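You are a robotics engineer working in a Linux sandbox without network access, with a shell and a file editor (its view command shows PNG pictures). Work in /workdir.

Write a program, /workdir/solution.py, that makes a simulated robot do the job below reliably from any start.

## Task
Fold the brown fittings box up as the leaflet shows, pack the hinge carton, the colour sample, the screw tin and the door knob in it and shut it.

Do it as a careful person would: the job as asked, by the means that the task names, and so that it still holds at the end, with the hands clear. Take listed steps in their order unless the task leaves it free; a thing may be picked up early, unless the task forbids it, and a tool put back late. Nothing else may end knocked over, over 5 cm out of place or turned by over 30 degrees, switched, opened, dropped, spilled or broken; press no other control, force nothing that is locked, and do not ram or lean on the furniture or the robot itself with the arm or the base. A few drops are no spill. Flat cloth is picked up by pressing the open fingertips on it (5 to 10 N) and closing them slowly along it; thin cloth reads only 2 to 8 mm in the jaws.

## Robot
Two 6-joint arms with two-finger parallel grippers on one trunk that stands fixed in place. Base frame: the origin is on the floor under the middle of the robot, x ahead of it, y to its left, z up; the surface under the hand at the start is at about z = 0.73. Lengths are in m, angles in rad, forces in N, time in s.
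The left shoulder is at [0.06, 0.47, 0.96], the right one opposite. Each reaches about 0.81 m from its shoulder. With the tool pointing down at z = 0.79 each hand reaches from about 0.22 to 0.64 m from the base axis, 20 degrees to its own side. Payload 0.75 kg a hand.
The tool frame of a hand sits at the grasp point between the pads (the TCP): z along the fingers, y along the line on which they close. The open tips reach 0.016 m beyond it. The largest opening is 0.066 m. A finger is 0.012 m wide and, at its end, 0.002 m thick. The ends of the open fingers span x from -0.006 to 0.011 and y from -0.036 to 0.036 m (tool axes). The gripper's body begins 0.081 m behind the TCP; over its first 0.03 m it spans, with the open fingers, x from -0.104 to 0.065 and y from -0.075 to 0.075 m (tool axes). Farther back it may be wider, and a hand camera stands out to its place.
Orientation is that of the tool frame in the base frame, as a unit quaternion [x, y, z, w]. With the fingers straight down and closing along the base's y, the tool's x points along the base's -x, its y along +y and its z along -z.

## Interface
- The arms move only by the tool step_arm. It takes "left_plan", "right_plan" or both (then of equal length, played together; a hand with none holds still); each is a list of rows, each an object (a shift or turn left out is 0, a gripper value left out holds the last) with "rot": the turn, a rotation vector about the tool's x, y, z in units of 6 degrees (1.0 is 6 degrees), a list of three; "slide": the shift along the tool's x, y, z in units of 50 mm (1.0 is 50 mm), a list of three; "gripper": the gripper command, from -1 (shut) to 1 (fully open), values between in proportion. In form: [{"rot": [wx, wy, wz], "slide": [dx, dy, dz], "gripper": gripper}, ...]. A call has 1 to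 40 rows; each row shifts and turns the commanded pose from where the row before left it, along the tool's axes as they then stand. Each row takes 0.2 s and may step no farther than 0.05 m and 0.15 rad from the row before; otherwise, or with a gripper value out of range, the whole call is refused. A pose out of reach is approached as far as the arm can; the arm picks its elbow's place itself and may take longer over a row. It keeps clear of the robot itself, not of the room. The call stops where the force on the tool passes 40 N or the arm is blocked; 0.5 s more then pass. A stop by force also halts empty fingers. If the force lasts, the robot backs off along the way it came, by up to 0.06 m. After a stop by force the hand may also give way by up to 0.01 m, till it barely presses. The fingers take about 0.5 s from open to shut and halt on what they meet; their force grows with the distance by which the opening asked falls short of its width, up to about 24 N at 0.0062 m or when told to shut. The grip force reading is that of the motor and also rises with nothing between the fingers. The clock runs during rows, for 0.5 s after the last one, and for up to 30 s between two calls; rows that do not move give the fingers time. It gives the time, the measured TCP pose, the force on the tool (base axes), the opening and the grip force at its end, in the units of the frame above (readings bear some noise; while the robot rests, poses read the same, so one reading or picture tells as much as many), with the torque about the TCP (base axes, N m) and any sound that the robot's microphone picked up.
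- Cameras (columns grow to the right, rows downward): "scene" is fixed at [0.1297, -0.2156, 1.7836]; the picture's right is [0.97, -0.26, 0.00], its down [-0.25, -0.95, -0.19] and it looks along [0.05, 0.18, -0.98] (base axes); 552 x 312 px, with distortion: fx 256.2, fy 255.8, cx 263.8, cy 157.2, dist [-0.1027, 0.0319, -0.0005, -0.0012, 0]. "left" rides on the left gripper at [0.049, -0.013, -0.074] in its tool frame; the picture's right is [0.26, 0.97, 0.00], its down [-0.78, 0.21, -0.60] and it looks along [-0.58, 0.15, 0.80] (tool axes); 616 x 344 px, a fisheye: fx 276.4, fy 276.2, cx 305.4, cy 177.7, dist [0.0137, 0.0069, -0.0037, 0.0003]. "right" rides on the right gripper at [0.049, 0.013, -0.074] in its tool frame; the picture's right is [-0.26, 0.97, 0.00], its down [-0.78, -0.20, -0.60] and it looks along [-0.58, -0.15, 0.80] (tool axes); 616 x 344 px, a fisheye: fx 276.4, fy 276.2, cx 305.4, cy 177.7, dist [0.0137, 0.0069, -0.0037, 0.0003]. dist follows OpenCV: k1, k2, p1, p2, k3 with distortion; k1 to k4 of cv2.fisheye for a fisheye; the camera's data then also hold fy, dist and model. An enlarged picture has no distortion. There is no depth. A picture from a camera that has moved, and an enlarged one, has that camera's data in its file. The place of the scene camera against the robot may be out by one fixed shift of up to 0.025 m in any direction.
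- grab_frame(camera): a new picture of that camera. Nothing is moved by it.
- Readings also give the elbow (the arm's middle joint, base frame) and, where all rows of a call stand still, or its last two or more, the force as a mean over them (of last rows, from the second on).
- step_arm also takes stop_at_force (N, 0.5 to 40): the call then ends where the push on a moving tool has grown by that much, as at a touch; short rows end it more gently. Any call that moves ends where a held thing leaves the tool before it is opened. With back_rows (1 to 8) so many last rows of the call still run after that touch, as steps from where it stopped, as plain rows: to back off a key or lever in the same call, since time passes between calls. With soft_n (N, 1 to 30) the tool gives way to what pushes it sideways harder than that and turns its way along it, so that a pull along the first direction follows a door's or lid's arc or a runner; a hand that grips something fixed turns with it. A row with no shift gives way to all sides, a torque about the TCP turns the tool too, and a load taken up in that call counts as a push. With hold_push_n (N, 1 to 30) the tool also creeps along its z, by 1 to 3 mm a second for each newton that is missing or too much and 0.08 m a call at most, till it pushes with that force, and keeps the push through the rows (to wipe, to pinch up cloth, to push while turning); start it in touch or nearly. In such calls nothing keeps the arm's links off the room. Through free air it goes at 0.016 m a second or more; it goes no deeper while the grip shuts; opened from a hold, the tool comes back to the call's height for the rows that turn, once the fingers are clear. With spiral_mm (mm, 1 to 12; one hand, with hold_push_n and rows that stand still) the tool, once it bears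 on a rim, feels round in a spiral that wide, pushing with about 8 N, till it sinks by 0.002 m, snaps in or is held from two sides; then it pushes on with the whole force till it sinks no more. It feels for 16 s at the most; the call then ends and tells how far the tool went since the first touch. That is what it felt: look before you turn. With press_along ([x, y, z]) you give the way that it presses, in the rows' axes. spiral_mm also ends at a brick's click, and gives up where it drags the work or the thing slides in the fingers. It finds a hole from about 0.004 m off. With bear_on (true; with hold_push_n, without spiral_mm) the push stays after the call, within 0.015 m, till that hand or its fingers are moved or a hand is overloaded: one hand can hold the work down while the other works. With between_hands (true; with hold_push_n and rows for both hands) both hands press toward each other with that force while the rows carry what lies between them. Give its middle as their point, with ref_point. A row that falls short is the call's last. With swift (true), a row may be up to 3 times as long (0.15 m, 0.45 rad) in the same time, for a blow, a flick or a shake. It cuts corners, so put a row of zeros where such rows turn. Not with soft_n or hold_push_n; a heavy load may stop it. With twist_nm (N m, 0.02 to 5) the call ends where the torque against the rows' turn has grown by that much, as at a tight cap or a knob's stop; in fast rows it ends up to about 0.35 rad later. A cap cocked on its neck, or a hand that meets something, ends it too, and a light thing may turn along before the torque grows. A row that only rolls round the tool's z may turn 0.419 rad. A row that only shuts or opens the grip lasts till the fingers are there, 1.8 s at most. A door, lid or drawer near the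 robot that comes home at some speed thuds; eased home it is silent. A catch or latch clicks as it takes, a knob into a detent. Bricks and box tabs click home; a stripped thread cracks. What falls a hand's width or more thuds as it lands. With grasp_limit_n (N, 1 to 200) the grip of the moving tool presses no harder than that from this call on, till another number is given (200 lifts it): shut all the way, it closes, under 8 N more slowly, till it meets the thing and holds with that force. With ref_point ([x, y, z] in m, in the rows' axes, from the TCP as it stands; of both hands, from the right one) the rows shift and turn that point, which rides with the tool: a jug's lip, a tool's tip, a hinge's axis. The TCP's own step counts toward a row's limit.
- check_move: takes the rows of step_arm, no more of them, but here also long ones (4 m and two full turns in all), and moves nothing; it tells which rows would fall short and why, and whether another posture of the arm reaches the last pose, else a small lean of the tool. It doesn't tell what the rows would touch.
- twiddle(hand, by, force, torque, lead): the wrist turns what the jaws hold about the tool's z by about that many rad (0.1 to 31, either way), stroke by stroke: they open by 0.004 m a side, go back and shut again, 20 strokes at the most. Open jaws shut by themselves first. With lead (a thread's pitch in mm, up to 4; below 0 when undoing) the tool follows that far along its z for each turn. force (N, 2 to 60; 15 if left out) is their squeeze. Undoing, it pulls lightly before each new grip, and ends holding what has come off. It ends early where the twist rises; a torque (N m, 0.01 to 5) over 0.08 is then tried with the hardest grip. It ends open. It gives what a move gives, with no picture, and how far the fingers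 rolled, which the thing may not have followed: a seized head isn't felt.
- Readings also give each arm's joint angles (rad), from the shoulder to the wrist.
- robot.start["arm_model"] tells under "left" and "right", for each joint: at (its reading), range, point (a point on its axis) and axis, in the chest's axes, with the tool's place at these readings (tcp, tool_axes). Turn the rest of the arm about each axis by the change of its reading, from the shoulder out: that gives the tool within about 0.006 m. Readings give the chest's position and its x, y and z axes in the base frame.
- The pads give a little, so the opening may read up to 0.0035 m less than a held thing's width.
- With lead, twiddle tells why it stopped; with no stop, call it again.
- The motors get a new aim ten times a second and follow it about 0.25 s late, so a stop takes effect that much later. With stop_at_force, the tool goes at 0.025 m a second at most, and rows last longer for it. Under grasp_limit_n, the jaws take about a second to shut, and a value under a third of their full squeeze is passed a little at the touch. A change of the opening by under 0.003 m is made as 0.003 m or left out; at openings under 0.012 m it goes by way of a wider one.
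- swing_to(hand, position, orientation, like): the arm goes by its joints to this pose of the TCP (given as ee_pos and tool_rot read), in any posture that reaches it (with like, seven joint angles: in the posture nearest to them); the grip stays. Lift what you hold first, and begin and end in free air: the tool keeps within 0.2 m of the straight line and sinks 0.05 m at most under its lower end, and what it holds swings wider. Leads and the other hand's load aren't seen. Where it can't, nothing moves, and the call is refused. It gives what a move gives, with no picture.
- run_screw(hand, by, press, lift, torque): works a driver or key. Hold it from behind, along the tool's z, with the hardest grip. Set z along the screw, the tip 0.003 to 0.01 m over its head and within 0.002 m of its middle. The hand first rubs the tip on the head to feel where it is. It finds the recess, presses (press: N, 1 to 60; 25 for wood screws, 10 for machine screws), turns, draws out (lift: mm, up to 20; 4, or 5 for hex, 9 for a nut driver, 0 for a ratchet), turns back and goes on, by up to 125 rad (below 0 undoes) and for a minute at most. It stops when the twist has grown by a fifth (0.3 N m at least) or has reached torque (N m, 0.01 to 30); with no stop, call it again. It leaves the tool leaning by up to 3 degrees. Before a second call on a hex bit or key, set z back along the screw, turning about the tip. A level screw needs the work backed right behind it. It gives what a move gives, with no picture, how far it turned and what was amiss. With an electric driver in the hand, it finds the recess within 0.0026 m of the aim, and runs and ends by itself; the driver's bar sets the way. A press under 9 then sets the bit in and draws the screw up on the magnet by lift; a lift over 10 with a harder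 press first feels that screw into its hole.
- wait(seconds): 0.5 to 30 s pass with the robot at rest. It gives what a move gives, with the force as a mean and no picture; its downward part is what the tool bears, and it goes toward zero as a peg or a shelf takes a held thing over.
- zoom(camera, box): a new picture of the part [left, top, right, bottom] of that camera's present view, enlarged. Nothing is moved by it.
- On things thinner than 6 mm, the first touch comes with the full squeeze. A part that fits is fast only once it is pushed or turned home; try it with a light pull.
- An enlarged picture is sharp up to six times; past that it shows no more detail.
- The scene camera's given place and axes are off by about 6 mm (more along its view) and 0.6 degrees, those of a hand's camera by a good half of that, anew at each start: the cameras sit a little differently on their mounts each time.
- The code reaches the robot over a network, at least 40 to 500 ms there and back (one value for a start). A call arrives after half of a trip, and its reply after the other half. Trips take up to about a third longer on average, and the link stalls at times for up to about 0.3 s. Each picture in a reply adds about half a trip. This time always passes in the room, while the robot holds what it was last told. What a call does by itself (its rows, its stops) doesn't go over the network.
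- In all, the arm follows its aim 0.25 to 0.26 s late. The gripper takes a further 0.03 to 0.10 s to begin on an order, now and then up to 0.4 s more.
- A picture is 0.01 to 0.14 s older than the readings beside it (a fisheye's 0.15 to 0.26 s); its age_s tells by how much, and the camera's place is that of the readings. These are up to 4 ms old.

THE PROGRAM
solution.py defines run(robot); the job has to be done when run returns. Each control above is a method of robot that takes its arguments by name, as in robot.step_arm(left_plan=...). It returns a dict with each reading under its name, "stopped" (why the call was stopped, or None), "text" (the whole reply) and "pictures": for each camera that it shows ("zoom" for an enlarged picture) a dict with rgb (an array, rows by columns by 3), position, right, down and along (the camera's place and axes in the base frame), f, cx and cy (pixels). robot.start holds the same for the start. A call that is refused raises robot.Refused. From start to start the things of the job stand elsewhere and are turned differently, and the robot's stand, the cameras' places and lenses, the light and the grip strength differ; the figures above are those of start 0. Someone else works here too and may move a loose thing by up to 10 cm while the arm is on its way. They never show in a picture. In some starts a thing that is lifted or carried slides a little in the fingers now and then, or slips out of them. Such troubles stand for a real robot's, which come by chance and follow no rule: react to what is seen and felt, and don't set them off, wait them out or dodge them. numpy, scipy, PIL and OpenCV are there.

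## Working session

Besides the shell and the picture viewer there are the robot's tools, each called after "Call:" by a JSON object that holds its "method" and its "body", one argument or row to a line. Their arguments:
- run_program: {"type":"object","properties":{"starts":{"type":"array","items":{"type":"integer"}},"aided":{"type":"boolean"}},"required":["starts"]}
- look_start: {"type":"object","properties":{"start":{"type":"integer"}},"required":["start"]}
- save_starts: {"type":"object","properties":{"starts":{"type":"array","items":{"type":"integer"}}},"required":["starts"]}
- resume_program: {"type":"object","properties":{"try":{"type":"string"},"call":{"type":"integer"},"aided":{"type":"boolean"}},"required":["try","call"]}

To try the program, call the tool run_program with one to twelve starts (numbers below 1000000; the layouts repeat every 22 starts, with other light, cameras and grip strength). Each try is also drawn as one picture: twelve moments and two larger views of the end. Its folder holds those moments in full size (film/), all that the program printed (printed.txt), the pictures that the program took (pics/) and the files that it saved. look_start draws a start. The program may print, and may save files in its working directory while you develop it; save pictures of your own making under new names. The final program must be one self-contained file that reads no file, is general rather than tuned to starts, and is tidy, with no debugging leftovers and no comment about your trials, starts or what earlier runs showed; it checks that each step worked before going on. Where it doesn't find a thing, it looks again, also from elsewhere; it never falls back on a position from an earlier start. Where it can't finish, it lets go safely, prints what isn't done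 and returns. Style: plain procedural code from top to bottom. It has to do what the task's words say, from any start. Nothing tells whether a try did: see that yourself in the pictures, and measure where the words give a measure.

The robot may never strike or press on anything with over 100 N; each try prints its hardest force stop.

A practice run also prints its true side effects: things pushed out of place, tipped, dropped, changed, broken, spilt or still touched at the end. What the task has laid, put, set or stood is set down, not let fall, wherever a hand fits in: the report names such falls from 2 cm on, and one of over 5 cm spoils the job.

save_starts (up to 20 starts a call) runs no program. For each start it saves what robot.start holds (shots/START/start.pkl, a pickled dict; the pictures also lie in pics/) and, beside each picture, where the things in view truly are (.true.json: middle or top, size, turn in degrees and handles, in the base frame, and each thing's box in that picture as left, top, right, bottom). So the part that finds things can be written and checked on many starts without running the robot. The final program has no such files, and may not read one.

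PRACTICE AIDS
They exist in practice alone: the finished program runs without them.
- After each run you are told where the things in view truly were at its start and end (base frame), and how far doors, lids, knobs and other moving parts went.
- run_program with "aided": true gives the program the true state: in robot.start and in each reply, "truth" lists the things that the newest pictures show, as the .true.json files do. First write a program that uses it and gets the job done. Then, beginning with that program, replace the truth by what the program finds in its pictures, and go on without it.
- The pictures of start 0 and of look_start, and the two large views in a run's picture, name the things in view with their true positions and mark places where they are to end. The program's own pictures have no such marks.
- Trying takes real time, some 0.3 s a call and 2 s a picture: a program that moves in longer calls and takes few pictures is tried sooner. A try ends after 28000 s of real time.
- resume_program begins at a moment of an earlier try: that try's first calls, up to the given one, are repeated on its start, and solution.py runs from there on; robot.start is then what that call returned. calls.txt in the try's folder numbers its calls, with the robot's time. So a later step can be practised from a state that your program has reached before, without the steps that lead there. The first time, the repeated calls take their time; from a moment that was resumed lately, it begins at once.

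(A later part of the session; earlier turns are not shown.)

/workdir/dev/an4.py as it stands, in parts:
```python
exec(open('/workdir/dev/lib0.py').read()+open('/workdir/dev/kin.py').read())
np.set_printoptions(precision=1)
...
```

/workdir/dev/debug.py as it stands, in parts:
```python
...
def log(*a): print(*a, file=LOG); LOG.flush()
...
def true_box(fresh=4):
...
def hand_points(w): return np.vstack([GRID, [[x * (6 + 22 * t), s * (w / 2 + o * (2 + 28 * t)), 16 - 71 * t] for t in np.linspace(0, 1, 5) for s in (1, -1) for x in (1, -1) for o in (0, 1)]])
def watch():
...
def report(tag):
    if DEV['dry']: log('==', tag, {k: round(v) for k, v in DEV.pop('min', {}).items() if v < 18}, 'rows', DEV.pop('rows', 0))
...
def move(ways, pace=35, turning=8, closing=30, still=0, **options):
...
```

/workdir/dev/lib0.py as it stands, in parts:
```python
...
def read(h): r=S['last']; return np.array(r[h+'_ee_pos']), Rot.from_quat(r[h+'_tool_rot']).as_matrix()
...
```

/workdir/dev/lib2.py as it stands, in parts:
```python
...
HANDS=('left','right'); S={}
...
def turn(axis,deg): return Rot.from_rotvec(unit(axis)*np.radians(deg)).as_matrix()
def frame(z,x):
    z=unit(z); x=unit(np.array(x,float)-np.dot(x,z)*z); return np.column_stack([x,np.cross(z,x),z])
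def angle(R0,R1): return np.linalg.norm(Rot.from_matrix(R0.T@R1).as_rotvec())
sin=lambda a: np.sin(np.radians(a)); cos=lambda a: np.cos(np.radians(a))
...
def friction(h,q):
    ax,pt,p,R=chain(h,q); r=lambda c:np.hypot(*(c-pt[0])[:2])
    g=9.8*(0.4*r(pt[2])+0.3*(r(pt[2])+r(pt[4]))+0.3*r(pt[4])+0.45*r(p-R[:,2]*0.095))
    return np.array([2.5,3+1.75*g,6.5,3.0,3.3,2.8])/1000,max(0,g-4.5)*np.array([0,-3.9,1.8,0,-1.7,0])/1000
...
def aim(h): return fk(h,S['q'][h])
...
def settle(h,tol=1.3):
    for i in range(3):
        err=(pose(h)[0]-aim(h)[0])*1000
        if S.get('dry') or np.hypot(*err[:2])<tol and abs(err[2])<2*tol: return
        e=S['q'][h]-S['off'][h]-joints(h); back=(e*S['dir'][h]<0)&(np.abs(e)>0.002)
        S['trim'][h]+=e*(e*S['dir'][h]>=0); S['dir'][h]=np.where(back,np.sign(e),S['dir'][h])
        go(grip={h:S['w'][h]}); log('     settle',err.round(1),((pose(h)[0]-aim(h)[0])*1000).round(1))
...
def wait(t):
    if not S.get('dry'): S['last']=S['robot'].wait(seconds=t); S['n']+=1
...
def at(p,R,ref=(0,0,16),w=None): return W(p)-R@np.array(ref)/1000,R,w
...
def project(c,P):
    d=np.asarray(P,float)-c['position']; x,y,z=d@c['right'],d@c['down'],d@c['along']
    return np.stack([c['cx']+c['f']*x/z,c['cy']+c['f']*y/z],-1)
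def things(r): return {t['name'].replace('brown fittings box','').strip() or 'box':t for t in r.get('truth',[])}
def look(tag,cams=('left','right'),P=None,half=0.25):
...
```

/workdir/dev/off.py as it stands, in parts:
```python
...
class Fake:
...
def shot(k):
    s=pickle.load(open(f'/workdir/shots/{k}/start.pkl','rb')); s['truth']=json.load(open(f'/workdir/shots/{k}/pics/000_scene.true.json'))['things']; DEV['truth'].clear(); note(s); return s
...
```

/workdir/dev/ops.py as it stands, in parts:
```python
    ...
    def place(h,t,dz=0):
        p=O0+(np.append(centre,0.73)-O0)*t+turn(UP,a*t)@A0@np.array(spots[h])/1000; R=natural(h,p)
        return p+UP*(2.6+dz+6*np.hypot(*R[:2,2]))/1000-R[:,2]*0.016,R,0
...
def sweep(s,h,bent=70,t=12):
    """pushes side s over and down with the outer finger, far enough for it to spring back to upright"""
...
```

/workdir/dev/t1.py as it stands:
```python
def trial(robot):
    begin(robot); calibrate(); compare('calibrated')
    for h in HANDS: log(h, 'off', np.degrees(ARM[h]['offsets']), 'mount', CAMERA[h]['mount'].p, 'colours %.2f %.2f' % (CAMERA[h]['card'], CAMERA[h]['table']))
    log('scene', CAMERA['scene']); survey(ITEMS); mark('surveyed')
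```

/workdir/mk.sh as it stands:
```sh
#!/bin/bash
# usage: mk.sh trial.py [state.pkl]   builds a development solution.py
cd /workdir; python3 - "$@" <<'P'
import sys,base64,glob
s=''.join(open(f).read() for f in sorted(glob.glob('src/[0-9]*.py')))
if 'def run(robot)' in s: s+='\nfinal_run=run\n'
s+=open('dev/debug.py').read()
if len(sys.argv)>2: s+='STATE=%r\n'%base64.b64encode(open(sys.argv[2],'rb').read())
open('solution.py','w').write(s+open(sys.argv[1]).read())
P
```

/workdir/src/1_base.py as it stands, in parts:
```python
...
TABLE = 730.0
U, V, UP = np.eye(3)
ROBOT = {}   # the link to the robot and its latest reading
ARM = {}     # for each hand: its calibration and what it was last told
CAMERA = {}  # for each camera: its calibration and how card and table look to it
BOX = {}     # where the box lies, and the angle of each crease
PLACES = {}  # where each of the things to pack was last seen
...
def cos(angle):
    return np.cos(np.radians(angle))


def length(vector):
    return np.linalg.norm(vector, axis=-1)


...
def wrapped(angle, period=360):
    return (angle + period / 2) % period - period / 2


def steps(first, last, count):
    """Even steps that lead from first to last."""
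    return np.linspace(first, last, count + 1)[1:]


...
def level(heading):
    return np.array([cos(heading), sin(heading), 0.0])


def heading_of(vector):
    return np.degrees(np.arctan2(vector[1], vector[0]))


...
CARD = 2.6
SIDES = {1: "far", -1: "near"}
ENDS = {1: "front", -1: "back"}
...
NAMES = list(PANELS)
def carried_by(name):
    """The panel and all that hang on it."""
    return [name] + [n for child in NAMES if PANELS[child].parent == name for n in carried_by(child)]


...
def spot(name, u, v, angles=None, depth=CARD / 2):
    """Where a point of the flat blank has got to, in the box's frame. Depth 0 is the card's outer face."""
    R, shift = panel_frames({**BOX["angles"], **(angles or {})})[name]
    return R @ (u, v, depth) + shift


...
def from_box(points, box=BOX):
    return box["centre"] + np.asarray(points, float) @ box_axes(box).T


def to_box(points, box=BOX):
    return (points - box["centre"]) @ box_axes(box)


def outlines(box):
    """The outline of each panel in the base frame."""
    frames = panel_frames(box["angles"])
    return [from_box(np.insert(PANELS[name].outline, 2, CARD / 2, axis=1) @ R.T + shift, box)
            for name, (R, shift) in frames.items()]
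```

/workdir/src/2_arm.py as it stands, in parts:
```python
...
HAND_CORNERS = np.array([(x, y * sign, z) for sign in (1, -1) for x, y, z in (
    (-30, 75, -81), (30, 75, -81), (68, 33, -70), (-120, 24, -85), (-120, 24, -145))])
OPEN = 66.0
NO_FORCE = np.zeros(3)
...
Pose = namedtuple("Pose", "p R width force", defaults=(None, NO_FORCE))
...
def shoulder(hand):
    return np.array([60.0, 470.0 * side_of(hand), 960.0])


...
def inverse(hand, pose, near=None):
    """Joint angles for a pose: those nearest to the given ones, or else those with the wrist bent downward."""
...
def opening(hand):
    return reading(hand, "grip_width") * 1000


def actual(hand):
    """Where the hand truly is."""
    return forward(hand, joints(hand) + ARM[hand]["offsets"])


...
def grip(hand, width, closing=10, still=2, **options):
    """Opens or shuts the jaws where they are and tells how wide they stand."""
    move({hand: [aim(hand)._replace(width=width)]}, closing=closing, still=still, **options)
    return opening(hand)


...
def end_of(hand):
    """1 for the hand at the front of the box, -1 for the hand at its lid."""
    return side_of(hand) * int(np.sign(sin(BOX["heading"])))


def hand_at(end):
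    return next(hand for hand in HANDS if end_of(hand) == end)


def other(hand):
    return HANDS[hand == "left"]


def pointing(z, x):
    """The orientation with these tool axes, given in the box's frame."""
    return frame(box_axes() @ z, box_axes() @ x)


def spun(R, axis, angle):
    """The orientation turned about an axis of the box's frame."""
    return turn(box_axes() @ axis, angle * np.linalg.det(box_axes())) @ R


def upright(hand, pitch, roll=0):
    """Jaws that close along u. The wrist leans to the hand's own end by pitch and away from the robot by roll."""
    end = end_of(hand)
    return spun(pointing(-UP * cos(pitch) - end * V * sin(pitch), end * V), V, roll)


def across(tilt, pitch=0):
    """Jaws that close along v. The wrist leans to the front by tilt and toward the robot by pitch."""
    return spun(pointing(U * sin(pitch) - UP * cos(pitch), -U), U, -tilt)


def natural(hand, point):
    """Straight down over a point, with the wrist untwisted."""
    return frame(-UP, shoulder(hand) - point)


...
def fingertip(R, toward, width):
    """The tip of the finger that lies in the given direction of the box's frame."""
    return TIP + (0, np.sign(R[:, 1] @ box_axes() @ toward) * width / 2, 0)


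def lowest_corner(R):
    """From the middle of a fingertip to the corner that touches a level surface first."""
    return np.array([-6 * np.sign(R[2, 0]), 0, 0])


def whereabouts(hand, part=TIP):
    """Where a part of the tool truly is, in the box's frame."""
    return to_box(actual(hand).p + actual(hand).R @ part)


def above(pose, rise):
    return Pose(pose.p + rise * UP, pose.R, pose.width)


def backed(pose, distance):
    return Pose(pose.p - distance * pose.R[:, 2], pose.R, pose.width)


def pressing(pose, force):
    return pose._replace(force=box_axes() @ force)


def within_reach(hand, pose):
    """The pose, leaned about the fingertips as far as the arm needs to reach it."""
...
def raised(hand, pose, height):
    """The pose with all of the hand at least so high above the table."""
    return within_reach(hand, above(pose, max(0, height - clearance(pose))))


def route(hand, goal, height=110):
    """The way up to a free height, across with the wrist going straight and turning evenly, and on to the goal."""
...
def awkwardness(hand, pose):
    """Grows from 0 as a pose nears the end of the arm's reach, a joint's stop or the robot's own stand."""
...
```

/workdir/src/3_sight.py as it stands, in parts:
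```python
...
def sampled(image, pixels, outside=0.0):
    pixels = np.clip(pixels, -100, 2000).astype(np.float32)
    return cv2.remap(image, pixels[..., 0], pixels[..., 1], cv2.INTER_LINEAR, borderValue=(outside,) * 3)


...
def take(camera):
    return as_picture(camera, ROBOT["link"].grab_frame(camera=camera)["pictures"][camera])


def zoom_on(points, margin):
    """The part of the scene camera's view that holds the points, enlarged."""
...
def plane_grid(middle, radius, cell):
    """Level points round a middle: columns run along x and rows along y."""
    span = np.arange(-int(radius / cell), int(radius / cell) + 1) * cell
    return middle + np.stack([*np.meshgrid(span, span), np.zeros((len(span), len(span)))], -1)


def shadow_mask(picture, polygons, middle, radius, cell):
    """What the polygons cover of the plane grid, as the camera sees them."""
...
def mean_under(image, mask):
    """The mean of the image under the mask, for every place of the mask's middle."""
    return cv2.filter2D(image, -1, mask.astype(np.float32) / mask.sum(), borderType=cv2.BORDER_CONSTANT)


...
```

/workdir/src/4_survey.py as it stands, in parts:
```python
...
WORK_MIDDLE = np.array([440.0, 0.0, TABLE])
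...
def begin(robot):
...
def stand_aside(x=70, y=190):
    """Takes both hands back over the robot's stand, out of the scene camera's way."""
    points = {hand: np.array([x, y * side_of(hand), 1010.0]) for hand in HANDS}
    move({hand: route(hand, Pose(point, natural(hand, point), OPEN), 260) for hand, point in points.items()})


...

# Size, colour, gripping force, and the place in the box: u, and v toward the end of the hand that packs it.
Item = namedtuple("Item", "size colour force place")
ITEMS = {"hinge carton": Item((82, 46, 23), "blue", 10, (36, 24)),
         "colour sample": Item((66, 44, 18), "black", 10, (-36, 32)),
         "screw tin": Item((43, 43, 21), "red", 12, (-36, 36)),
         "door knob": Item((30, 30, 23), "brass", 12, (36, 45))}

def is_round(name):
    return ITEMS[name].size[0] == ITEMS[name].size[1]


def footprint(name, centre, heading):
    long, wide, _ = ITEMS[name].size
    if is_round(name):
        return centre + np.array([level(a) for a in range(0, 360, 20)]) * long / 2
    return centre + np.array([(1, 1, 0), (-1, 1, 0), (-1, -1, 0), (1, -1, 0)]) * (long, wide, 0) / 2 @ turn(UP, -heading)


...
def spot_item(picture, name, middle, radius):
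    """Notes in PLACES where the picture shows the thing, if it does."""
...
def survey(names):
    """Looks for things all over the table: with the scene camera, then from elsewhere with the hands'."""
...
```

```bash
cd /workdir && cat > src/5_handle.py <<'E'
# ---------------------------------------------------------------- carrying things

HAND_BLOCKS = np.array([[-120, -75, -145, 68, 75, -70], [-28, -63, -70, 28, 63, -35], [-15, -47, -35, 15, 47, 16]])
HANDS_ROOM = np.array([(-75, 350, 0), (-160, 60, 0), (-160, -60, 0), (160, -60, 0), (160, 60, 0), (110, 350, 0)])
FROM_ABOVE = {"position": WORK_MIDDLE + 1e6 * UP}


def work_place():
    """The box as it lies best for both hands."""
    sign = np.sign(sin(BOX["heading"]))
    return {**BOX, "centre": np.array([392, 36 * sign, TABLE]), "heading": 92 * sign}


def on_the_way(share):
    goal = work_place()
    return {**BOX, "centre": BOX["centre"] + share * (goal["centre"] - BOX["centre"]),
            "heading": BOX["heading"] + share * wrapped(goal["heading"] - BOX["heading"])}


def room_left(points):
    """How far points lie from the part of the table that the box and the hands will sweep."""
    polygons = [outline for share in np.linspace(0, 1, 15) for outline in outlines(on_the_way(share))]
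    mask = shadow_mask(FROM_ABOVE, polygons + [from_box(HANDS_ROOM, work_place())], WORK_MIDDLE, 700, 5)
    cells = np.clip(np.round((points - WORK_MIDDLE)[..., :2] / 5 + 140), 0, 280).astype(int)
    return 5 * cv2.distanceTransform(1 - mask, cv2.DIST_L2, 5)[cells[..., 1], cells[..., 0]]


def half_size(name):
    return length(footprint(name, np.zeros(3), 0)).max()


def obstacles(name):
    """Points on the raised panels of the box and on the other things."""
    corners = [np.linspace(outline, np.roll(outline, 1, axis=0), 8).reshape(-1, 3) for outline in outlines(BOX)]
    points = np.vstack(corners + [footprint(thing, *PLACES[thing]) for thing in PLACES if thing != name])
    return points[points[:, 2] > TABLE + 8]


def crowding(pose, points):
    """Grows from 0 as the open hand comes near any of the points, or reaches beyond the work."""
    local = ((points - pose.p) @ pose.R)[:, None]
    outside = np.maximum(HAND_BLOCKS[:, :3] - local, local - HAND_BLOCKS[:, 3:]).max(2)
    return max(0, 15 - outside.min(initial=15)) / 8 + max(0, (HAND_CORNERS @ pose.R[0]).max() + pose.p[0] - 650) / 40


def grasp_pose(centre, heading, tilt, floor=TABLE):
    """Jaws round a thing, closing across the heading and leaning along it."""
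    R = frame(level(heading) * sin(tilt) - UP * cos(tilt), level(heading))
    return Pose(np.array([*centre[:2], floor + 4 + 6 * (abs(sin(tilt)) + cos(tilt))]) - 10 * R[:, 2], R)


def plan_carry(name, goal, goal_headings, floor):
    """The hand, its heading and tilt at the thing, and its pose at the goal that are least awkward."""
    centre, heading = PLACES[name]
    points, plans = obstacles(name), []
    for hand, tilt in itertools.product(HANDS, range(-45, 46, 5)):
        picks = {h: grasp_pose(centre, h, tilt) for h in heading + np.arange(0, 360, 20 if is_round(name) else 180)}
        costs = {h: awkwardness(hand, pose) + crowding(pose, points) + abs(inverse(hand, pose)[5]) / 20
                 for h, pose in picks.items()}
        best = min(costs, key=costs.get)
        for pose in (grasp_pose(goal, h, tilt, floor) for h in goal_headings):
            cost = awkwardness(hand, pose) + abs(inverse(hand, pose)[5]) / 20 + abs(tilt) / 50
            plans.append((costs[best] + cost + (floor == TABLE) * crowding(pose, points), hand, best, tilt, pose))
    return min(plans, key=lambda plan: plan[0])[1:]


def free_height(hand):
    """The height at which a hand passes over its end of the box."""
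    names = carried_by("back wall") if end_of(hand) < 0 else ["far side", "near side", "inner wall"]
    return 45 + max(outline[:, 2].max() - TABLE for name, outline in zip(NAMES, outlines(BOX)) if name in names)


def holds(hand, name):
    return -7 < opening(hand) - ITEMS[name].size[1] < 5


def pick_up(name, hand, heading, tilt):
    """Comes down on the thing, looking on the way, and grips it. False if it has to be planned anew."""
    for distance in (110, 45):
        before = PLACES[name]
        pose = within_reach(hand, backed(grasp_pose(before[0], heading, tilt), distance))._replace(width=OPEN)
        move({hand: route(hand, pose, max(100, free_height(hand))) if distance > 100 else [pose]}, still=2)
        if not spot_item(take(hand), name, before[0], 130):
            raise RuntimeError(f"the {name} is not where it was")
        turned = wrapped(PLACES[name][1] - before[1], 180)
        if length(PLACES[name][0] - before[0]) > 25 or abs(turned) > 15:
            return False
        heading += turned
    pose = within_reach(hand, grasp_pose(PLACES[name][0], heading, tilt))
    move({hand: [backed(pose, 26)]}, pace=15, grasp_limit_n=ITEMS[name].force)
    settle(hand)
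    move({hand: [pose]}, pace=7)
    grip(hand, 0, closing=OPEN, still=6)
    if not holds(hand, name):
        raise RuntimeError(f"the {name} was missed")
    return True


def set_down(name, hand, pose):
    """Carries the thing to the pose, lets go of it there and looks whether it stays."""
    height = free_height(hand)
    way = route(hand, within_reach(hand, above(pose, 60)), height)
    for part in (way[:1], way[1:], [above(pose, 12)]):
        move({hand: part}, pace=25)
        if not holds(hand, name):
            raise RuntimeError(f"the {name} slipped out of the fingers")
    settle(hand)
    move({hand: [pose._replace(force=-2 * UP)]}, pace=4, still=1)
    grip(hand, min(OPEN, opening(hand) + 11), closing=5)
    move({hand: [above(pose, 60), within_reach(hand, backed(pose, 110))._replace(width=OPEN)]}, pace=20, still=2)
    goal = pose.p + 10 * pose.R[:, 2]
    if not spot_item(take(hand), name, goal, 30):
        raise RuntimeError(f"the {name} is not where it was put")


def free_spot(name):
    """The nearest bare place for a thing that is within easy reach and out of the way of the work."""
    stand_aside()
    centre, others = PLACES[name][0], [PLACES[thing][0] for thing in PLACES if thing != name]
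    middle = np.array([420, 300 * np.sign(centre[1]), TABLE])
    picture, grid = zoom_on(middle[None], 260), plane_grid(middle, 260, 5)
    pixels = project(picture, grid)
    light = sampled(picture["light"], pixels)
    bare = np.abs(sampled(picture["brown"], pixels) - CAMERA["scene"]["table"]) < 0.08
    bare &= np.abs(light - np.median(light[bare])) < 0.3
    bare |= length(grid - centre) < half_size(name) + 15
    disc = np.uint8(length(plane_grid(np.zeros(3), half_size(name) + 15, 5)) < half_size(name) + 15)
    known = [point[1] for point in (*others, centre, *np.vstack(outlines(BOX)))]
    shortfalls = (half_size(name) + 25 - room_left(grid),
                  half_size(name) + 65 - np.min([length(grid - point) for point in others], axis=0),
                  length((grid - shoulder(HANDS[centre[1] < 0]))[..., :2]) - 570, 255 - grid[..., 0], grid[..., 0] - 590,
                  grid[..., 1] - max(320, *known), min(-420, *known) - grid[..., 1],
                  100 * (0.95 - mean_under(np.float32(bare), disc)))
    cost = np.maximum(0, shortfalls).sum(0) + length(grid - centre) / 30
    return grid.reshape(-1, 3)[cost.argmin()]


def park(name):
    goal = free_spot(name)
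    hand, heading, tilt, pose = plan_carry(name, goal, range(0, 360, 30), TABLE)
    if pick_up(name, hand, heading, tilt):
        set_down(name, hand, pose)
        move({hand: [raised(hand, aim(hand), 100)]})


def let_go():
    """Opens both hands where they are and lifts them clear."""
    move({hand: [actual(hand)._replace(width=min(OPEN, opening(hand) + 14))] for hand in HANDS}, closing=7, still=2)
    move({hand: [within_reach(hand, backed(aim(hand), 50)), raised(hand, backed(aim(hand), 50), 120)] for hand in HANDS},
         pace=15)


def clear_the_way():
    """Sets aside whatever lies where the box is to be folded."""
    for _ in range(10):
        names = [name for name in ITEMS if room_left(PLACES[name][0]) < half_size(name) + 12]
        if not names:
            return
        try:
            park(names[0])
        except RuntimeError as trouble:
            print(f"{trouble}; looking again")
            let_go()
            survey(names[:1])
    raise RuntimeError("there is no room to fold the box")


# ---------------------------------------------------------------- keeping the box in place

def resting(hand):
    """Over the hand's end of the box, with its camera on it."""
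    point = (-20, 235, 150) if end_of(hand) > 0 else (-20, -235, max(150, free_height(hand)))
    return at(point, upright(hand, 15), width=OPEN)


def rest(*hands):
    move({hand: route(hand, resting(hand), max(110, free_height(hand))) for hand in hands or HANDS}, still=2)


def out_of_place():
    goal = work_place()
    shift = goal["centre"] - BOX["centre"]
    return not (-22 < shift[0] < 10 and abs(shift[1]) < 22 and abs(wrapped(goal["heading"] - BOX["heading"])) < 5)


def dragging(hand, share, force=0):
    """Shut fingertips on the base or the lid, so far along the box's way to its work place."""
    point = from_box((0, 40 if end_of(hand) > 0 else -215, CARD), on_the_way(share))
    pose = within_reach(hand, Pose(point + 16 * UP, natural(hand, point), 0, -force * UP))
    return pose._replace(p=pose.p + UP * 6 * length(pose.R[:2, 2]))


def drag_blank():
    """Slides the box to its work place under the fingertips of both hands."""
    move({hand: route(hand, above(dragging(hand, 0), 70)) for hand in HANDS}, still=2, grasp_limit_n=200)
    before = BOX["centre"]
    look()
    if length(BOX["centre"] - before) > 20:
        return
    move({hand: [above(dragging(hand, 0), 10)] for hand in HANDS})
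    move({hand: [dragging(hand, 0), dragging(hand, 0, 9)] for hand in HANDS}, pace=4, still=1)
    way = max(length(dragging(hand, 1).p - dragging(hand, 0).p) for hand in HANDS)
    shares = steps(0, 1 + 8 / max(way, 16), int(way / 8) + 2)
    move({hand: [dragging(hand, share, 9) for share in shares] for hand in HANDS}, still=1)
    move({hand: [actual(hand)._replace(force=-2 * UP)] for hand in HANDS}, still=1)
    move({hand: [above(aim(hand), 12)] for hand in HANDS}, pace=6)
    BOX.update(work_place())
    rest()
    look()
E
cat > src/6_fold.py <<'E'
# ---------------------------------------------------------------- folding

def angle_of(*creases):
    return sum(BOX["angles"][crease] for crease in creases)


def holding(hand, u, v, pitch=35, roll=-10):
    """Shut fingertips on a panel that lies on the table."""
    return within_reach(hand, at((u, v, CARD + 6 * sin(pitch + 10)), upright(hand, pitch, roll), width=0))


def hold_down(hand, pose, force):
    move({hand: [above(pose, 10)]})
    move({hand: [pose._replace(force=-2 * UP), pose._replace(force=-force * UP)]}, pace=4, still=1)


def lift_off(*hands):
    move({hand: [aim(hand)._replace(force=NO_FORCE), above(aim(hand), 12)] for hand in hands}, pace=6)


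def come_close(poses, **options):
    """Brings the hands to their poses and looks whether the box still lies where it did."""
    before = from_box((0, 100, 0)), from_box((0, -100, 0))
    move({hand: route(hand, pose, max(100, free_height(hand))) for hand, pose in poses.items()}, still=2, **options)
    look()
    if max(length(from_box((0, 100, 0)) - before[0]), length(from_box((0, -100, 0)) - before[1])) > 20:
        raise RuntimeError("the box has moved")


def behind_edge(R, crease, outward, reach, angle, ahead=0, push=0, down=0):
    """The outer fingertip of the open hand at the free edge of a panel that stands at an angle."""
    point = crease + outward * (reach * cos(angle) + CARD / 2 * sin(angle) - ahead) + UP * reach * sin(angle)
    return at(point, R, fingertip(R, outward, OPEN) + lowest_corner(R), OPEN, -outward * push - UP * down)


def plough(hand, *panel):
    """Raises a panel that lies flat: a fingertip presses against its edge and takes it up by friction.

    Returns the height at which the finger reads the table.
    """
    move({hand: [above(behind_edge(*panel, 0, -7), 8)]}, pace=20)
    settle(hand)
    move({hand: [behind_edge(*panel, 0, -7, 0, 4)]}, pace=4, still=1)
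    table = whereabouts(hand, fingertip(panel[0], panel[2], OPEN) + lowest_corner(panel[0]))[2]
    move({hand: [behind_edge(*panel, 0, 0, push, 6) for push in (0, 5, 10, 15, 15, 15)]}, pace=3)
    move({hand: [behind_edge(*panel, angle, 0, push, down) for angle, push, down in (
        (4, 15, 3), (12, 15, 1), (20, 15, 2), (30, 15, 3), (45, 13, 4))]}, pace=2.5)
    return table


def fold_side(s):
    """Raises a side and presses it so far over that it springs back to upright."""
    name, pusher, holder = f"{SIDES[s]} side", hand_at(1), hand_at(-1)
    R, bent = upright(pusher, 13 if s > 0 else 8, 4 * s), angle_of(name)
    panel, stay = (R, np.array([91.5 * s, 55, 0]), s * U, 51), (-48 * s, 15, 42, -12 * (s > 0))
    come_close({holder: above(holding(holder, *stay), 70), pusher: above(behind_edge(*panel, 0, -7), 70)},
               grasp_limit_n=200)
    hold_down(holder, holding(holder, *stay), 25)
    if bent < 15:
        table = plough(pusher, *panel)
    else:
        table = 0
        move({pusher: [above(behind_edge(*panel, bent, -12), 15), above(behind_edge(*panel, bent, -12), -12)]}, pace=15)
    R = upright(pusher, 10)
    part = fingertip(R, s * U, 50)
    way = [within_reach(pusher, at((s * (91.5 - inward), 45, z), R, part, 50))
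           for inward, z in ((-12, 36), (4, 40), (20, 38), (31, 31), (37, 25), (39, 22))]
    move({pusher: way[:-1]}, pace=7)
    slant = np.array([-0.4 * s, 0, -0.92])
    for force in range(4, 29, 3):
        move({pusher: [pressing(way[-1], force * slant)]}, still=2)
        u, _, z = whereabouts(pusher, part)
        if 180 - heading_of((91.5 - s * u, z - table - 2.8)) > 147:
            break
    move({pusher: [pressing(way[-1], 0.55 * force * slant)]})
    wait(12)
    move({pusher: [at((s * (91.5 - inward), 45, z), R, part) for inward, z in ((33, 30), (18, 40), (-5, 50), (-10, 90))]},
         pace=12)
    lift_off(holder)
    rest()
    look({name: (0, 120)})


def on_ear(hand, s, angle, flipped, width, rise=0):
    """Jaws astride the ear at the hand's end of a side, with the ear turned in by the angle."""
    e = end_of(hand)
    R = spun(upright(hand, 0), UP, s * e * angle + 180 * flipped)
    return within_reach(hand, at((s * (91.5 - 36 * sin(angle)), e * (83.3 + 36 * cos(angle)), 38 + rise), R, width=width))


def wrist_twist(hand, poses):
    """The most that the last joint has to turn along a way."""
    q, most = inverse(hand, poses[0]), 0
    for pose in poses:
        q = inverse(hand, pose, q)
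        most = max(most, abs(q[5]))
    return most


def fold_ear(s, e):
    """Grips an ear and turns it so far in that it springs back to square."""
    name, hand, holder = f"{SIDES[s]} {ENDS[e]} ear", hand_at(e), hand_at(-e)
    first, top = angle_of(name) - 15 * (angle_of(name) < 15), 150
    flipped = wrist_twist(hand, [on_ear(hand, s, angle, False, 0) for angle in steps(first, top, 20)]) > 2.95
    come_close({holder: above(holding(holder, 0, -112 * e), 70), hand: on_ear(hand, s, first, flipped, 46, 50)},
               grasp_limit_n=200)
    hold_down(holder, holding(holder, 0, -112 * e), 20)
    move({hand: [on_ear(hand, s, first, flipped, 46, 25), on_ear(hand, s, first, flipped, 46)]}, pace=15)
    settle(hand)
    grip(hand, 0, closing=9)
    move({hand: [on_ear(hand, s, angle, flipped, 0) for angle in steps(first, top, 21)]})
    wait(10)
    move({hand: [on_ear(hand, s, angle, flipped, 0) for angle in steps(top, 90, 9)]
          + [on_ear(hand, s, 90, flipped, 30), on_ear(hand, s, 90, flipped, 30, 70)]}, closing=10)
    lift_off(holder)
    move({holder: route(holder, resting(holder)), hand: [aim(hand)._replace(width=OPEN)]}, still=2)
    look({name: (0, 130)})


def hold_behind_front(hand, pose):
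    holder = other(hand)
    come_close({holder: above(holding(holder, 0, -112), 70), hand: pose}, grasp_limit_n=200)
    hold_down(holder, holding(holder, 0, -112), 25)


def look_at_front():
    lift_off(hand_at(-1))
    rest()
    look({"front wall": (0, 92), "wall top": (0, 100)}, {"inner wall": (0, 100)})


def bend_wall_top():
    """Raises the inner wall, so that the crease between front wall and wall top gives first."""
    hand, bent = hand_at(1), angle_of("front wall", "wall top", "inner wall")
    panel = (across(4, 8), 137.6 * V, V, 56)
    hold_behind_front(hand, above(behind_edge(*panel, 0, -7), 70))
    if bent < 15:
        plough(hand, *panel)
    else:
        move({hand: [above(behind_edge(*panel, bent, -12), 15), above(behind_edge(*panel, bent, -12), -10)]}, pace=15)
    move({hand: [behind_edge(*panel, 45, 15, 6, 3), behind_edge(*panel, 45, 34, 3, 2)]}, pace=6)
    wait(10)
    move({hand: [behind_edge(*panel, 45, -8), above(behind_edge(*panel, 45, -12), 50)]}, pace=12)
    look_at_front()


def on_inner_wall(front, top, width, along=31):
    """Jaws astride the inner wall, with the front wall and the wall top at these angles."""
    point = spot("inner wall", 0, 144.4 + along, {"front wall": front, "wall top": top})
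    return at(point, across(90 - front - top - angle_of("inner wall")), width=width)


def raise_front():
    """Stands the front wall up by its inner wall, and lets it spring part of the way back."""
    hand, front, top = hand_at(1), angle_of("front wall"), angle_of("wall top")
    hold_behind_front(hand, on_inner_wall(front, top, 44, 90))
    move({hand: [on_inner_wall(front, top, 44, 60), on_inner_wall(front, top, 44)]}, pace=15)
    grip(hand, 0, closing=15)
    move({hand: [on_inner_wall(angle, top, 0) for angle in steps(front, 78, 10)]})
    wait(3)
    move({hand: [on_inner_wall(angle, top, 0) for angle in steps(78, 35, 5)]
          + [on_inner_wall(35, top, 30), on_inner_wall(35, top, 30, 80)]}, closing=10)
    look_at_front()


def jaws(lower, upper, u=0, pitch=0, width=None):
    """The pose that has the fingertips at two points, each given as v and z."""
    span, middle = np.subtract(upper, lower), np.add(upper, lower) / 2
    return at((u, *middle), across(heading_of((-span[0], span[1])), pitch), width=length(span) if width is None else width)


def roll_front_over():
    """Stands the front wall against the ears, folds the inner wall down over them and presses its tabs home."""
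    hand, presser = hand_at(1), hand_at(-1)
    hold_behind_front(hand, above(jaws((213, 19), (190, 52), 35, -10), 50))
    for pace, tips in ((20, (((213, 19), (190, 52)),)),
                       (8, (((163, 23), (140, 56)), ((138, 33), (115, 66)), ((94, 33), (69, 66)))),
                       (5, (((89, 25), (52, 50)), ((88.5, 19), (50, 32)), ((88.5, 15), (50, 18)))),
                       (4, (((88.5, 12), (42, 16)), ((88.5, 10), (42, 11)), ((88.5, 12), (68, 13))))):
        move({hand: [jaws(lower, upper, 35, -10) for lower, upper in tips]}, pace=pace, turning=4, still=1)
    pinch = jaws((88.5, 12), (78.5, 12), 35, -10, 0)
    move({hand: [pinch]}, pace=4, closing=4, still=3)
    move({hand: [pressing(pinch, -10 * UP)]}, still=3)
    if opening(hand) < 11:
        move({hand: [pressing(pinch, -5 * UP)]}, still=3, grasp_limit_n=6)
        R, clicks = pointing(U * sin(25) + V * sin(33) - UP * 0.72, -V), ROBOT["clicks"]
        lift_off(presser)
        move({presser: route(presser, at((-60, 84, 70), R, width=0), 120)})
        settle(presser)
        move({presser: [at((-60, 84, 58), R)]}, pace=4)
        for force in (8, 16, 22, 28, 34):
            move({presser: [at((-60, 84, 58), R, force=-force * UP)]}, still=2)
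            if ROBOT["clicks"] >= clicks + 2 and force > 20:
                break
        BOX["locked"] = ROBOT["clicks"] > clicks
        move({presser: [at((-60, 84, 58), R), at((-60, 84, 110), R)]}, pace=15)
    move({hand: [pinch._replace(width=40), above(pinch, 100)]}, pace=20, closing=5)
    look_at_front()


def slope(angle):
    """The direction of a panel behind the box that has been raised by the angle."""
    return np.array([0, -cos(angle), sin(angle)])


def on_lid(back, lid, along, flap=0, beyond=0):
    """A point in the middle of the lid, or so far beyond its end on the flap."""
    return (0, -86.6, CARD / 2) + 51 * slope(back) + along * slope(back + lid) + beyond * slope(back + lid + flap)


def tipped(point, angle):
    """Where a point gets to when the box is tipped up about its front edge."""
    return 87.9 * V + turn(U, -angle) @ (np.asarray(point) - 87.9 * V)


def on_front_wall(width, tip=0, rise=0):
    return at(tipped((0, 83.2, 16 + rise), tip), across(tip), width=width)


def on_flap(back, lid, flap, width, beyond=22, tip=0, lean=0):
    point = tipped(on_lid(back, lid, 163, flap, beyond), tip)
    return within_reach(hand_at(-1), at(point, across(back + lid + flap + tip + lean - 90), width=width))


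def grip_front_wall():
    hand = hand_at(1)
    come_close({hand: on_front_wall(34, rise=70)}, grasp_limit_n=200)
    move({hand: [on_front_wall(34, rise=45), on_front_wall(34)]}, pace=15)
    if not 4 < grip(hand, 0, closing=6) < 13:
        raise RuntimeError("the front wall was missed")


def leave_front_wall():
    move({hand_at(1): [on_front_wall(0), on_front_wall(30), on_front_wall(30, rise=90)]}, closing=6)
    rest()


def carry_box():
    """Takes the box to its work place by its front wall."""
    hand = hand_at(1)
    grip_front_wall()
    move({hand: [on_front_wall(0, rise=1)]})
    BOX.update(work_place())
    move({hand: [on_front_wall(0, rise=1), on_front_wall(0)]}, pace=8, turning=2)
    settle(hand)
    leave_front_wall()
    look()


def raise_back():
    """Tips the box up till the flap can be gripped, and stands the back wall up by it."""
    front, back, tip = hand_at(1), hand_at(-1), 18
    wall, lid = angle_of("back wall"), angle_of("lid")
    if wall + lid < 15:
        wall, lid = wall - 3, lid - 2
    else:
        tip = 0
    grip_front_wall()
    move({back: route(back, above(on_flap(wall, lid, 0, 60, 80, tip, 10), 40))})
    move({front: [on_front_wall(0, angle) for angle in steps(0, tip, 6)]})
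    move({back: [on_flap(wall, lid, 0, 60, beyond, tip, 10) for beyond in (80, 20)]}, pace=20)
    grip(back, 0)
    shares = steps(1, 0, 12)
    move({front: [on_front_wall(0, tip * t) for t in shares],
          back: [on_flap(30 + (wall - 30) * t, lid * t, 0, 0, 20, tip * t, 10 * t) for t in shares]}, pace=45)
    move({back: [on_flap(angle, 0, 0, 0) for angle in steps(30, 90, 12)]})
    wait(8)
    move({back: [on_flap(angle, 0, 0, 0) for angle in steps(90, 52, 7)]
          + [on_flap(52, 0, 0, 40), on_flap(52, 0, 0, 40, 90)]}, closing=10)
    BOX["angles"] = {**BOX["angles"], "back wall": 40}
    leave_front_wall()
    look({"back wall": (0, 70), "lid": (-8, 12)})


def on_wing(s, angle, flip, width, back=0):
    """Jaws astride a wing, nearly along its crease, with the wing turned in by the angle."""
    along = slope(angle_of("back wall", "lid"))
    outward = s * U * cos(angle) + slope(angle_of("back wall", "lid") + 90) * sin(angle)
    z = -along * cos(15) - outward * sin(15)
    point = on_lid(angle_of("back wall"), angle_of("lid"), 124) + 87 * s * U + 32 * outward - back * z
    return at(point, pointing(z, outward * flip), width=width)


def fold_wing(s):
    """Grips a wing and turns it so far in that it springs back to square."""
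    name, hand, top = f"{SIDES[s]} wing", hand_at(-1), 160
    first = angle_of(name)
    flip = min((1, -1), key=lambda f: wrist_twist(hand, [on_wing(s, a, f, 0) for a in steps(first, top, 20)]))
    grip_front_wall()
    move({hand_at(1): [pressing(on_front_wall(0, rise=-3), -8 * UP)]})
    move({hand: route(hand, on_wing(s, first, flip, 50, 70), free_height(hand))}, still=2)
    look({"back wall": (angle_of("back wall") - 6, angle_of("back wall") + 6)})
    move({hand: [on_wing(s, first, flip, 50, back) for back in (60, 0)]}, pace=20)
    grip(hand, 0, closing=9)
    move({hand: [on_wing(s, angle, flip, 0) for angle in steps(first, top, 21)]})
    wait(10)
    move({hand: [on_wing(s, angle, flip, 0) for angle in steps(top, 88, 9)]
          + [on_wing(s, 88, flip, 26), on_wing(s, 88, flip, 26, 100)]}, closing=10)
    leave_front_wall()
    look({"back wall": (15, 60)}, {name: (0, 120)})


def fold_flap():
    """Turns the flap in, but not so far that it would no longer bear on the front wall."""
    hand, top = hand_at(-1), 105
    grip_front_wall()
    move({hand_at(1): [pressing(on_front_wall(0, rise=-3), -8 * UP)]})
    wall, lid, flap = angle_of("back wall"), angle_of("lid"), angle_of("flap")
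    move({hand: route(hand, on_flap(wall, lid, flap, 50, 110), free_height(hand))})
    move({hand: [on_flap(wall, lid, flap - 6, 50, 24)]}, pace=20)
    grip(hand, 0, closing=9)
    low = 28 - lid
    move({hand: [on_flap(wall + (low - wall) * t, lid, flap + (top - flap) * t, 0, 24) for t in steps(0, 1, 14)]})
    wait(10)
    move({hand: [on_flap(low + (wall - low) * t, lid, top + (62 - top) * t, 0, 24) for t in steps(0, 1, 7)]
          + [on_flap(wall, lid, 62, 30, 24), on_flap(wall, lid, 62, 30, 80)]}, closing=10)
    leave_front_wall()
    look({"back wall": (15, 60)}, {"flap": (0, 100)})
E
cat > src/7_job.py <<'E'
# ---------------------------------------------------------------- packing and shutting

def in_box(name):
    u, v, _ = to_box(PLACES[name][0])
    return abs(u) < 80 and -75 < v < 70


def pack(name):
    """Puts a thing into the box, by way of a nearer place if it can be reached only with a leaning hand."""
    u, leftward = ITEMS[name].place
    goal = from_box((u, leftward * end_of("left"), 0))
    hand, heading, tilt, pose = plan_carry(name, goal, (BOX["heading"], BOX["heading"] + 180), TABLE + CARD)
    if abs(tilt) > 15:
        return park(name)
    if pick_up(name, hand, heading, tilt):
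        set_down(name, hand, pose)
    rest(hand)
    look()


def against_front(hand, v, z):
    """Both open fingertips on the outside of the front wall."""
    return at((0, v + 4.6, z), upright(hand, 40), width=40)


def under_lid(back, lid, along, tilt, width, gap=0):
    """The upper fingertip on the outer face of the lid."""
    R = across(-tilt)
    point = on_lid(back, lid, along) + slope(back + lid - 90) * (CARD / 2 + gap)
    return at(point, R, fingertip(R, V + UP, width + 2), width)


def astride_hinge(lid):
    """One fingertip behind the upright back wall and the other on the lid."""
    span = (on_lid(90, lid, 45) + slope(lid) * CARD / 2)[1:] - (-88, 34)
    return under_lid(90, lid, 45, heading_of(span), length(span) - 3)


def astride_flap(lid, flap, on_top, on_flap_by):
    """One fingertip on the lid and the other on the flap, each so far from the crease between them."""
    return jaws((on_lid(90, lid, 163, flap, on_flap_by) + slope(lid + flap) * CARD / 2)[1:],
                (on_lid(90, lid, 163 - on_top) + slope(lid) * CARD / 2)[1:])


def shut_lid():
    """One hand brings the lid over, the other tucks its flap in behind the front wall."""
    front, back = hand_at(1), hand_at(-1)
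    first = angle_of("back wall", "lid")
    come_close({front: against_front(front, 110, 80), back: above(under_lid(first, 0, 250, 78, 20, 25), 60)},
               grasp_limit_n=200)
    move({front: [against_front(front, 110, 30), against_front(front, 88, 30)],
          back: [under_lid(first, 0, 230, 78, 20, 25), under_lid(first, 0, 140, 78, 20, 15)]}, pace=20)
    shares = steps(0, 1, 11)
    move({back: [under_lid(first + (90 - first) * t, 0, 140 - 100 * t, 78 - 18 * t, 20 + 34 * t) for t in shares]})
    move({back: [under_lid(90, 66 * t, 40 + 5 * t, 60 - 18 * t, 54) for t in shares] + [astride_hinge(66)]})
    move({front: [against_front(front, 150, 40), against_front(front, 160, 130)]})
    pose = astride_flap(69, 45, 24, 39)
    move({front: route(front, above(pose, 45), 150)}, still=2)
    BOX["angles"] = {**BOX["angles"], "back wall": 88, "lid": 60}
    look({"back wall": (78, 94), "lid": (30, 80)})
    move({front: [pose]}, pace=8, still=1)
    move({front: [astride_flap(69, *grasp) for grasp in (
        (60, 24, 35), (70, 24, 31), (80, 24, 28), (90, 23, 25), (100, 23, 23), (108, 22, 22), (116, 22, 22))]},
         pace=8, closing=4, still=2)
    move({front: [astride_flap(lid, 114, 22, 22) for lid in (73, 76, 80)]}, pace=6)
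    move({back: [pressing(astride_hinge(80), -2 * UP)]}, pace=6)
    move({front: [backed(aim(front), 70)]}, pace=8)
    move({back: [pressing(astride_hinge(lid), -force * UP) for lid, force in ((85, 2), (90, 2), (90, 9))]}, pace=4)
    wait(12)
    move({back: [above(aim(back), 60)]}, pace=15)
    BOX["angles"] = {**BOX["angles"], "back wall": 88, "lid": 92, "flap": 85}
    rest()
    look({"back wall": (20, 92), "lid": (20, 100)})
E
python3 - <<'P'
s=open('/workdir/src/4_survey.py').read()
s=s.replace('''# Size, colour, gripping force, and the place in the box: u, and v toward the end of the hand that packs it.''','''# Size, colour, gripping force, and the place in the box: away from the robot and toward its left.''')
s=s.replace('"blue", 10, (36, 24)','"blue", 10, (36, -25)').replace('"black", 10, (-36, 32)','"black", 10, (-36, -32)').replace('"brass", 12, (36, 45)','"brass", 12, (36, 42)')
open('/workdir/src/4_survey.py','w').write(s.rstrip('\n')+'\n\n\n')
for f in ('5_handle','6_fold','7_job'):
    s=open(f'/workdir/src/{f}.py').read(); open(f'/workdir/src/{f}.py','w').write(s.rstrip('\n')+'\n\n\n')
P
grep -n "^def lean" -A2 dev/lib2.py; grep -n "^def ori" -A2 dev/lib2.py;  grep -n "^def at" -A3 dev/lib2.py
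```

```text
120:def lean(tu,tv): return unit([np.tan(np.radians(tu)),np.tan(np.radians(tv)),-1])
121-def at(p,R,ref=(0,0,16),w=None): return W(p)-R@np.array(ref)/1000,R,w
122-def finger(R,toward,w=66,x=0): return np.array([x,np.sign(R[:,1]@(S['A']@np.array(toward,float)))*w/2,16])
118:def ori(z,x): return frame(S['A']@np.array(z,float),S['A']@np.array(x,float))
119-def spin(axis,deg,R): return turn(S['A']@np.array(axis,float),deg*np.linalg.det(S['A']))@R
120-def lean(tu,tv): return unit([np.tan(np.radians(tu)),np.tan(np.radians(tv)),-1])
121:def at(p,R,ref=(0,0,16),w=None): return W(p)-R@np.array(ref)/1000,R,w
122-def finger(R,toward,w=66,x=0): return np.array([x,np.sign(R[:,1]@(S['A']@np.array(toward,float)))*w/2,16])
123-def rep(tag,h,ref=(0,0,16)):
124-    if S.get('dry'): return
```

```bash
cd /workdir && sed -i 's/pointing(U \* sin(25) + V \* sin(33) - UP \* 0.72, -V)/pointing((0.47, 0.65, -1), -V)/' src/6_fold.py && cat > /tmp/dry.py <<'E'
import sys; sys.path.insert(0,'/workdir/dev'); from off import *
DEV['dry']=True
def places(): 
    for n in ITEMS:
        t=DEV['truth'].get(n)
        if t: PLACES[n]=(np.array(t['centre'])*1000,t['yaw'])
for k in map(int,sys.argv[1:]):
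    s=shot(k); begin(Fake(s)); t=true_box(); BOX.update(t,angles=dict.fromkeys(NAMES[1:],0.)); m.stand_aside(); places(); log('####',k)
    m.DRY={n:[90] for n in NAMES}; m.DRY.update({'front wall':[0,30,90],'wall top':[40,40,86],'inner wall':[2,5,93],'back wall':[32],'lid':[0],'flap':[61],'far wing':[87],'near wing':[87]})
    def do(f,*a):
        try: f(*a)
        except RuntimeError as e: log('ERR',e)
        report(f.__name__+str(a))
    do(drag_blank)
    for s in SIDES: do(fold_side,s)
    for e in ENDS:
        for s in SIDES: do(fold_ear,s,e)
    do(bend_wall_top); do(raise_front); do(roll_front_over); DEV['held']=8; do(raise_back); do(carry_box)
    for s in SIDES: do(fold_wing,s)
    do(fold_flap); do(shut_lid)
print(open('log.txt').read())
E
./mk.sh dev/t1.py; python3 /tmp/dry.py 9 14
```

```text
#### 9
== drag_blank() {} rows 112
== fold_side(1,) {'hands': 6, 'llim1': 17, 'rq4': 14} rows 148
== fold_side(-1,) {'hands': 0} rows 148
== fold_ear(1, 1) {} rows 117
== fold_ear(-1, 1) {'hands': 8} rows 124
== fold_ear(1, -1) {'rlim1': 17} rows 135
== fold_ear(-1, -1) {'hands': 8} rows 125
== bend_wall_top() {} rows 150
   jump left [ 0.1 -0.1 -0.  -0.3 -0.1  0.4]
   jump left [ 0.1 -0.  -0.1 -0.3  0.   0.4]
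== raise_front() {} rows 119
== roll_front_over() {'hands': 10, 'rq4': 18} rows 257
== raise_back() {} rows 176
== carry_box() {} rows 90
== fold_wing(1,) {'rlim5': 13} rows 229
== fold_wing(-1,) {} rows 196
== fold_flap() {} rows 160
== shut_lid() {} rows 200
#### 14
== drag_blank() {'rlim1': 16} rows 114
== fold_side(1,) {'hands': 6, 'lq4': 14, 'rlim1': 17} rows 148
== fold_side(-1,) {'hands': 0} rows 148
== fold_ear(1, 1) {} rows 117
== fold_ear(-1, 1) {'hands': 8} rows 124
== fold_ear(1, -1) {'llim1': 17} rows 135
== fold_ear(-1, -1) {'hands': 8} rows 125
== bend_wall_top() {} rows 150
   jump right [ 0.1 -0.1 -0.  -0.3 -0.1  0.4]
   jump right [ 0.1 -0.  -0.1 -0.3  0.   0.4]
== raise_front() {} rows 119
== roll_front_over() {'hands': 10, 'lq4': 18} rows 257
== raise_back() {} rows 176
== carry_box() {} rows 90
== fold_wing(1,) {'llim5': 13} rows 229
== fold_wing(-1,) {} rows 196
== fold_flap() {} rows 160
== shut_lid() {} rows 200
```

```bash
cd /workdir && cat > /tmp/d2.py <<'E'
import sys; sys.path.insert(0,'/workdir/dev'); from off import *
DEV['dry']=True
s=shot(9); begin(Fake(s)); t=true_box(); BOX.update(t,angles=dict.fromkeys(NAMES[1:],0.)); BOX.update(work_place()); m.stand_aside()
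def gap(a,b):
    ARM['left'].update(aim=a,q=inverse('left',a)); ARM['right'].update(aim=b,q=inverse('right',b)); DEV.pop('min',0); watch(); r=DEV['min']; return r['hands'],r['rtable'],r['rq4']/50
for s in (1,-1):
    R=upright('left',10); part=fingertip(R,s*U,50)
    for vp in (45,55):
        P=[within_reach('left', at((s*(91.5-i),vp,z),R,part,50)) for i,z in ((39,22),(45,18),(20,38))]
        for st in ((-48,15,42,-12*(s>0)),(-55,10,40,0),(-55,0,40,-12*(s>0)),(-50,0,38,-10*s),(-45,10,38,-15*s),(-50,-10,36,-5*s)):
            b=holding('right',st[0]*s,*st[1:]); print(s,vp,st,[round(gap(a,b)[0]) for a in P],np.round(gap(P[0],b)[1:],2), 'wall gap %.0f'%min(91.5+s*p[0] for p in to_box(b.p+hand_points(0)@b.R.T) if p[2]<56 and p[1]>-144))
E
python3 /tmp/d2.py
```

```text
1 45 (-48, 15, 42, -12) [6, 2, 28] [18.5  0.3] wall gap -43
1 45 (-55, 10, 40, 0) [8, 11, 2] [29.4  0.5] wall gap 4
1 45 (-55, 0, 40, -12) [11, 5, 36] [22.   0.2] wall gap -50
1 45 (-50, 0, 38, -10) [5, 1, 25] [26.8  0.3] wall gap -42
1 45 (-45, 10, 38, -15) [7, 1, 30] [23.5  0.2] wall gap -44
1 45 (-50, -10, 36, -5) [10, 7, 14] [33.5  0.4] wall gap 4
1 55 (-48, 15, 42, -12) [8, 4, 30] [18.5  0.3] wall gap -43
1 55 (-55, 10, 40, 0) [14, 15, 10] [29.4  0.5] wall gap 4
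1 55 (-55, 0, 40, -12) [16, 11, 38] [22.   0.2] wall gap -50
1 55 (-50, 0, 38, -10) [10, 9, 28] [26.8  0.3] wall gap -42
1 55 (-45, 10, 38, -15) [7, 0, 31] [23.5  0.2] wall gap -44
1 55 (-50, -10, 36, -5) [17, 15, 21] [33.5  0.4] wall gap 4
-1 45 (-48, 15, 42, 0) [8, 11, 0] [25.7  0.7] wall gap 11
-1 45 (-55, 10, 40, 0) [8, 11, 2] [29.4  0.7] wall gap 4
-1 45 (-55, 0, 40, 0) [14, 15, 10] [29.4  0.7] wall gap 4
-1 45 (-50, 0, 38, 10) [5, 1, 25] [26.8  0.9] wall gap -42
-1 45 (-45, 10, 38, 15) [7, 1, 30] [23.5  1. ] wall gap -44
-1 45 (-50, -10, 36, 5) [10, 7, 14] [33.5  0.8] wall gap 4
-1 55 (-48, 15, 42, 0) [15, 13, 10] [25.7  0.7] wall gap 11
-1 55 (-55, 10, 40, 0) [14, 15, 10] [29.4  0.7] wall gap 4
-1 55 (-55, 0, 40, 0) [23, 20, 19] [29.4  0.7] wall gap 4
-1 55 (-50, 0, 38, 10) [10, 9, 28] [26.8  0.9] wall gap -42
-1 55 (-45, 10, 38, 15) [7, 0, 31] [23.5  1. ] wall gap -44
-1 55 (-50, -10, 36, 5) [17, 15, 21] [33.5  0.8] wall gap 4
```

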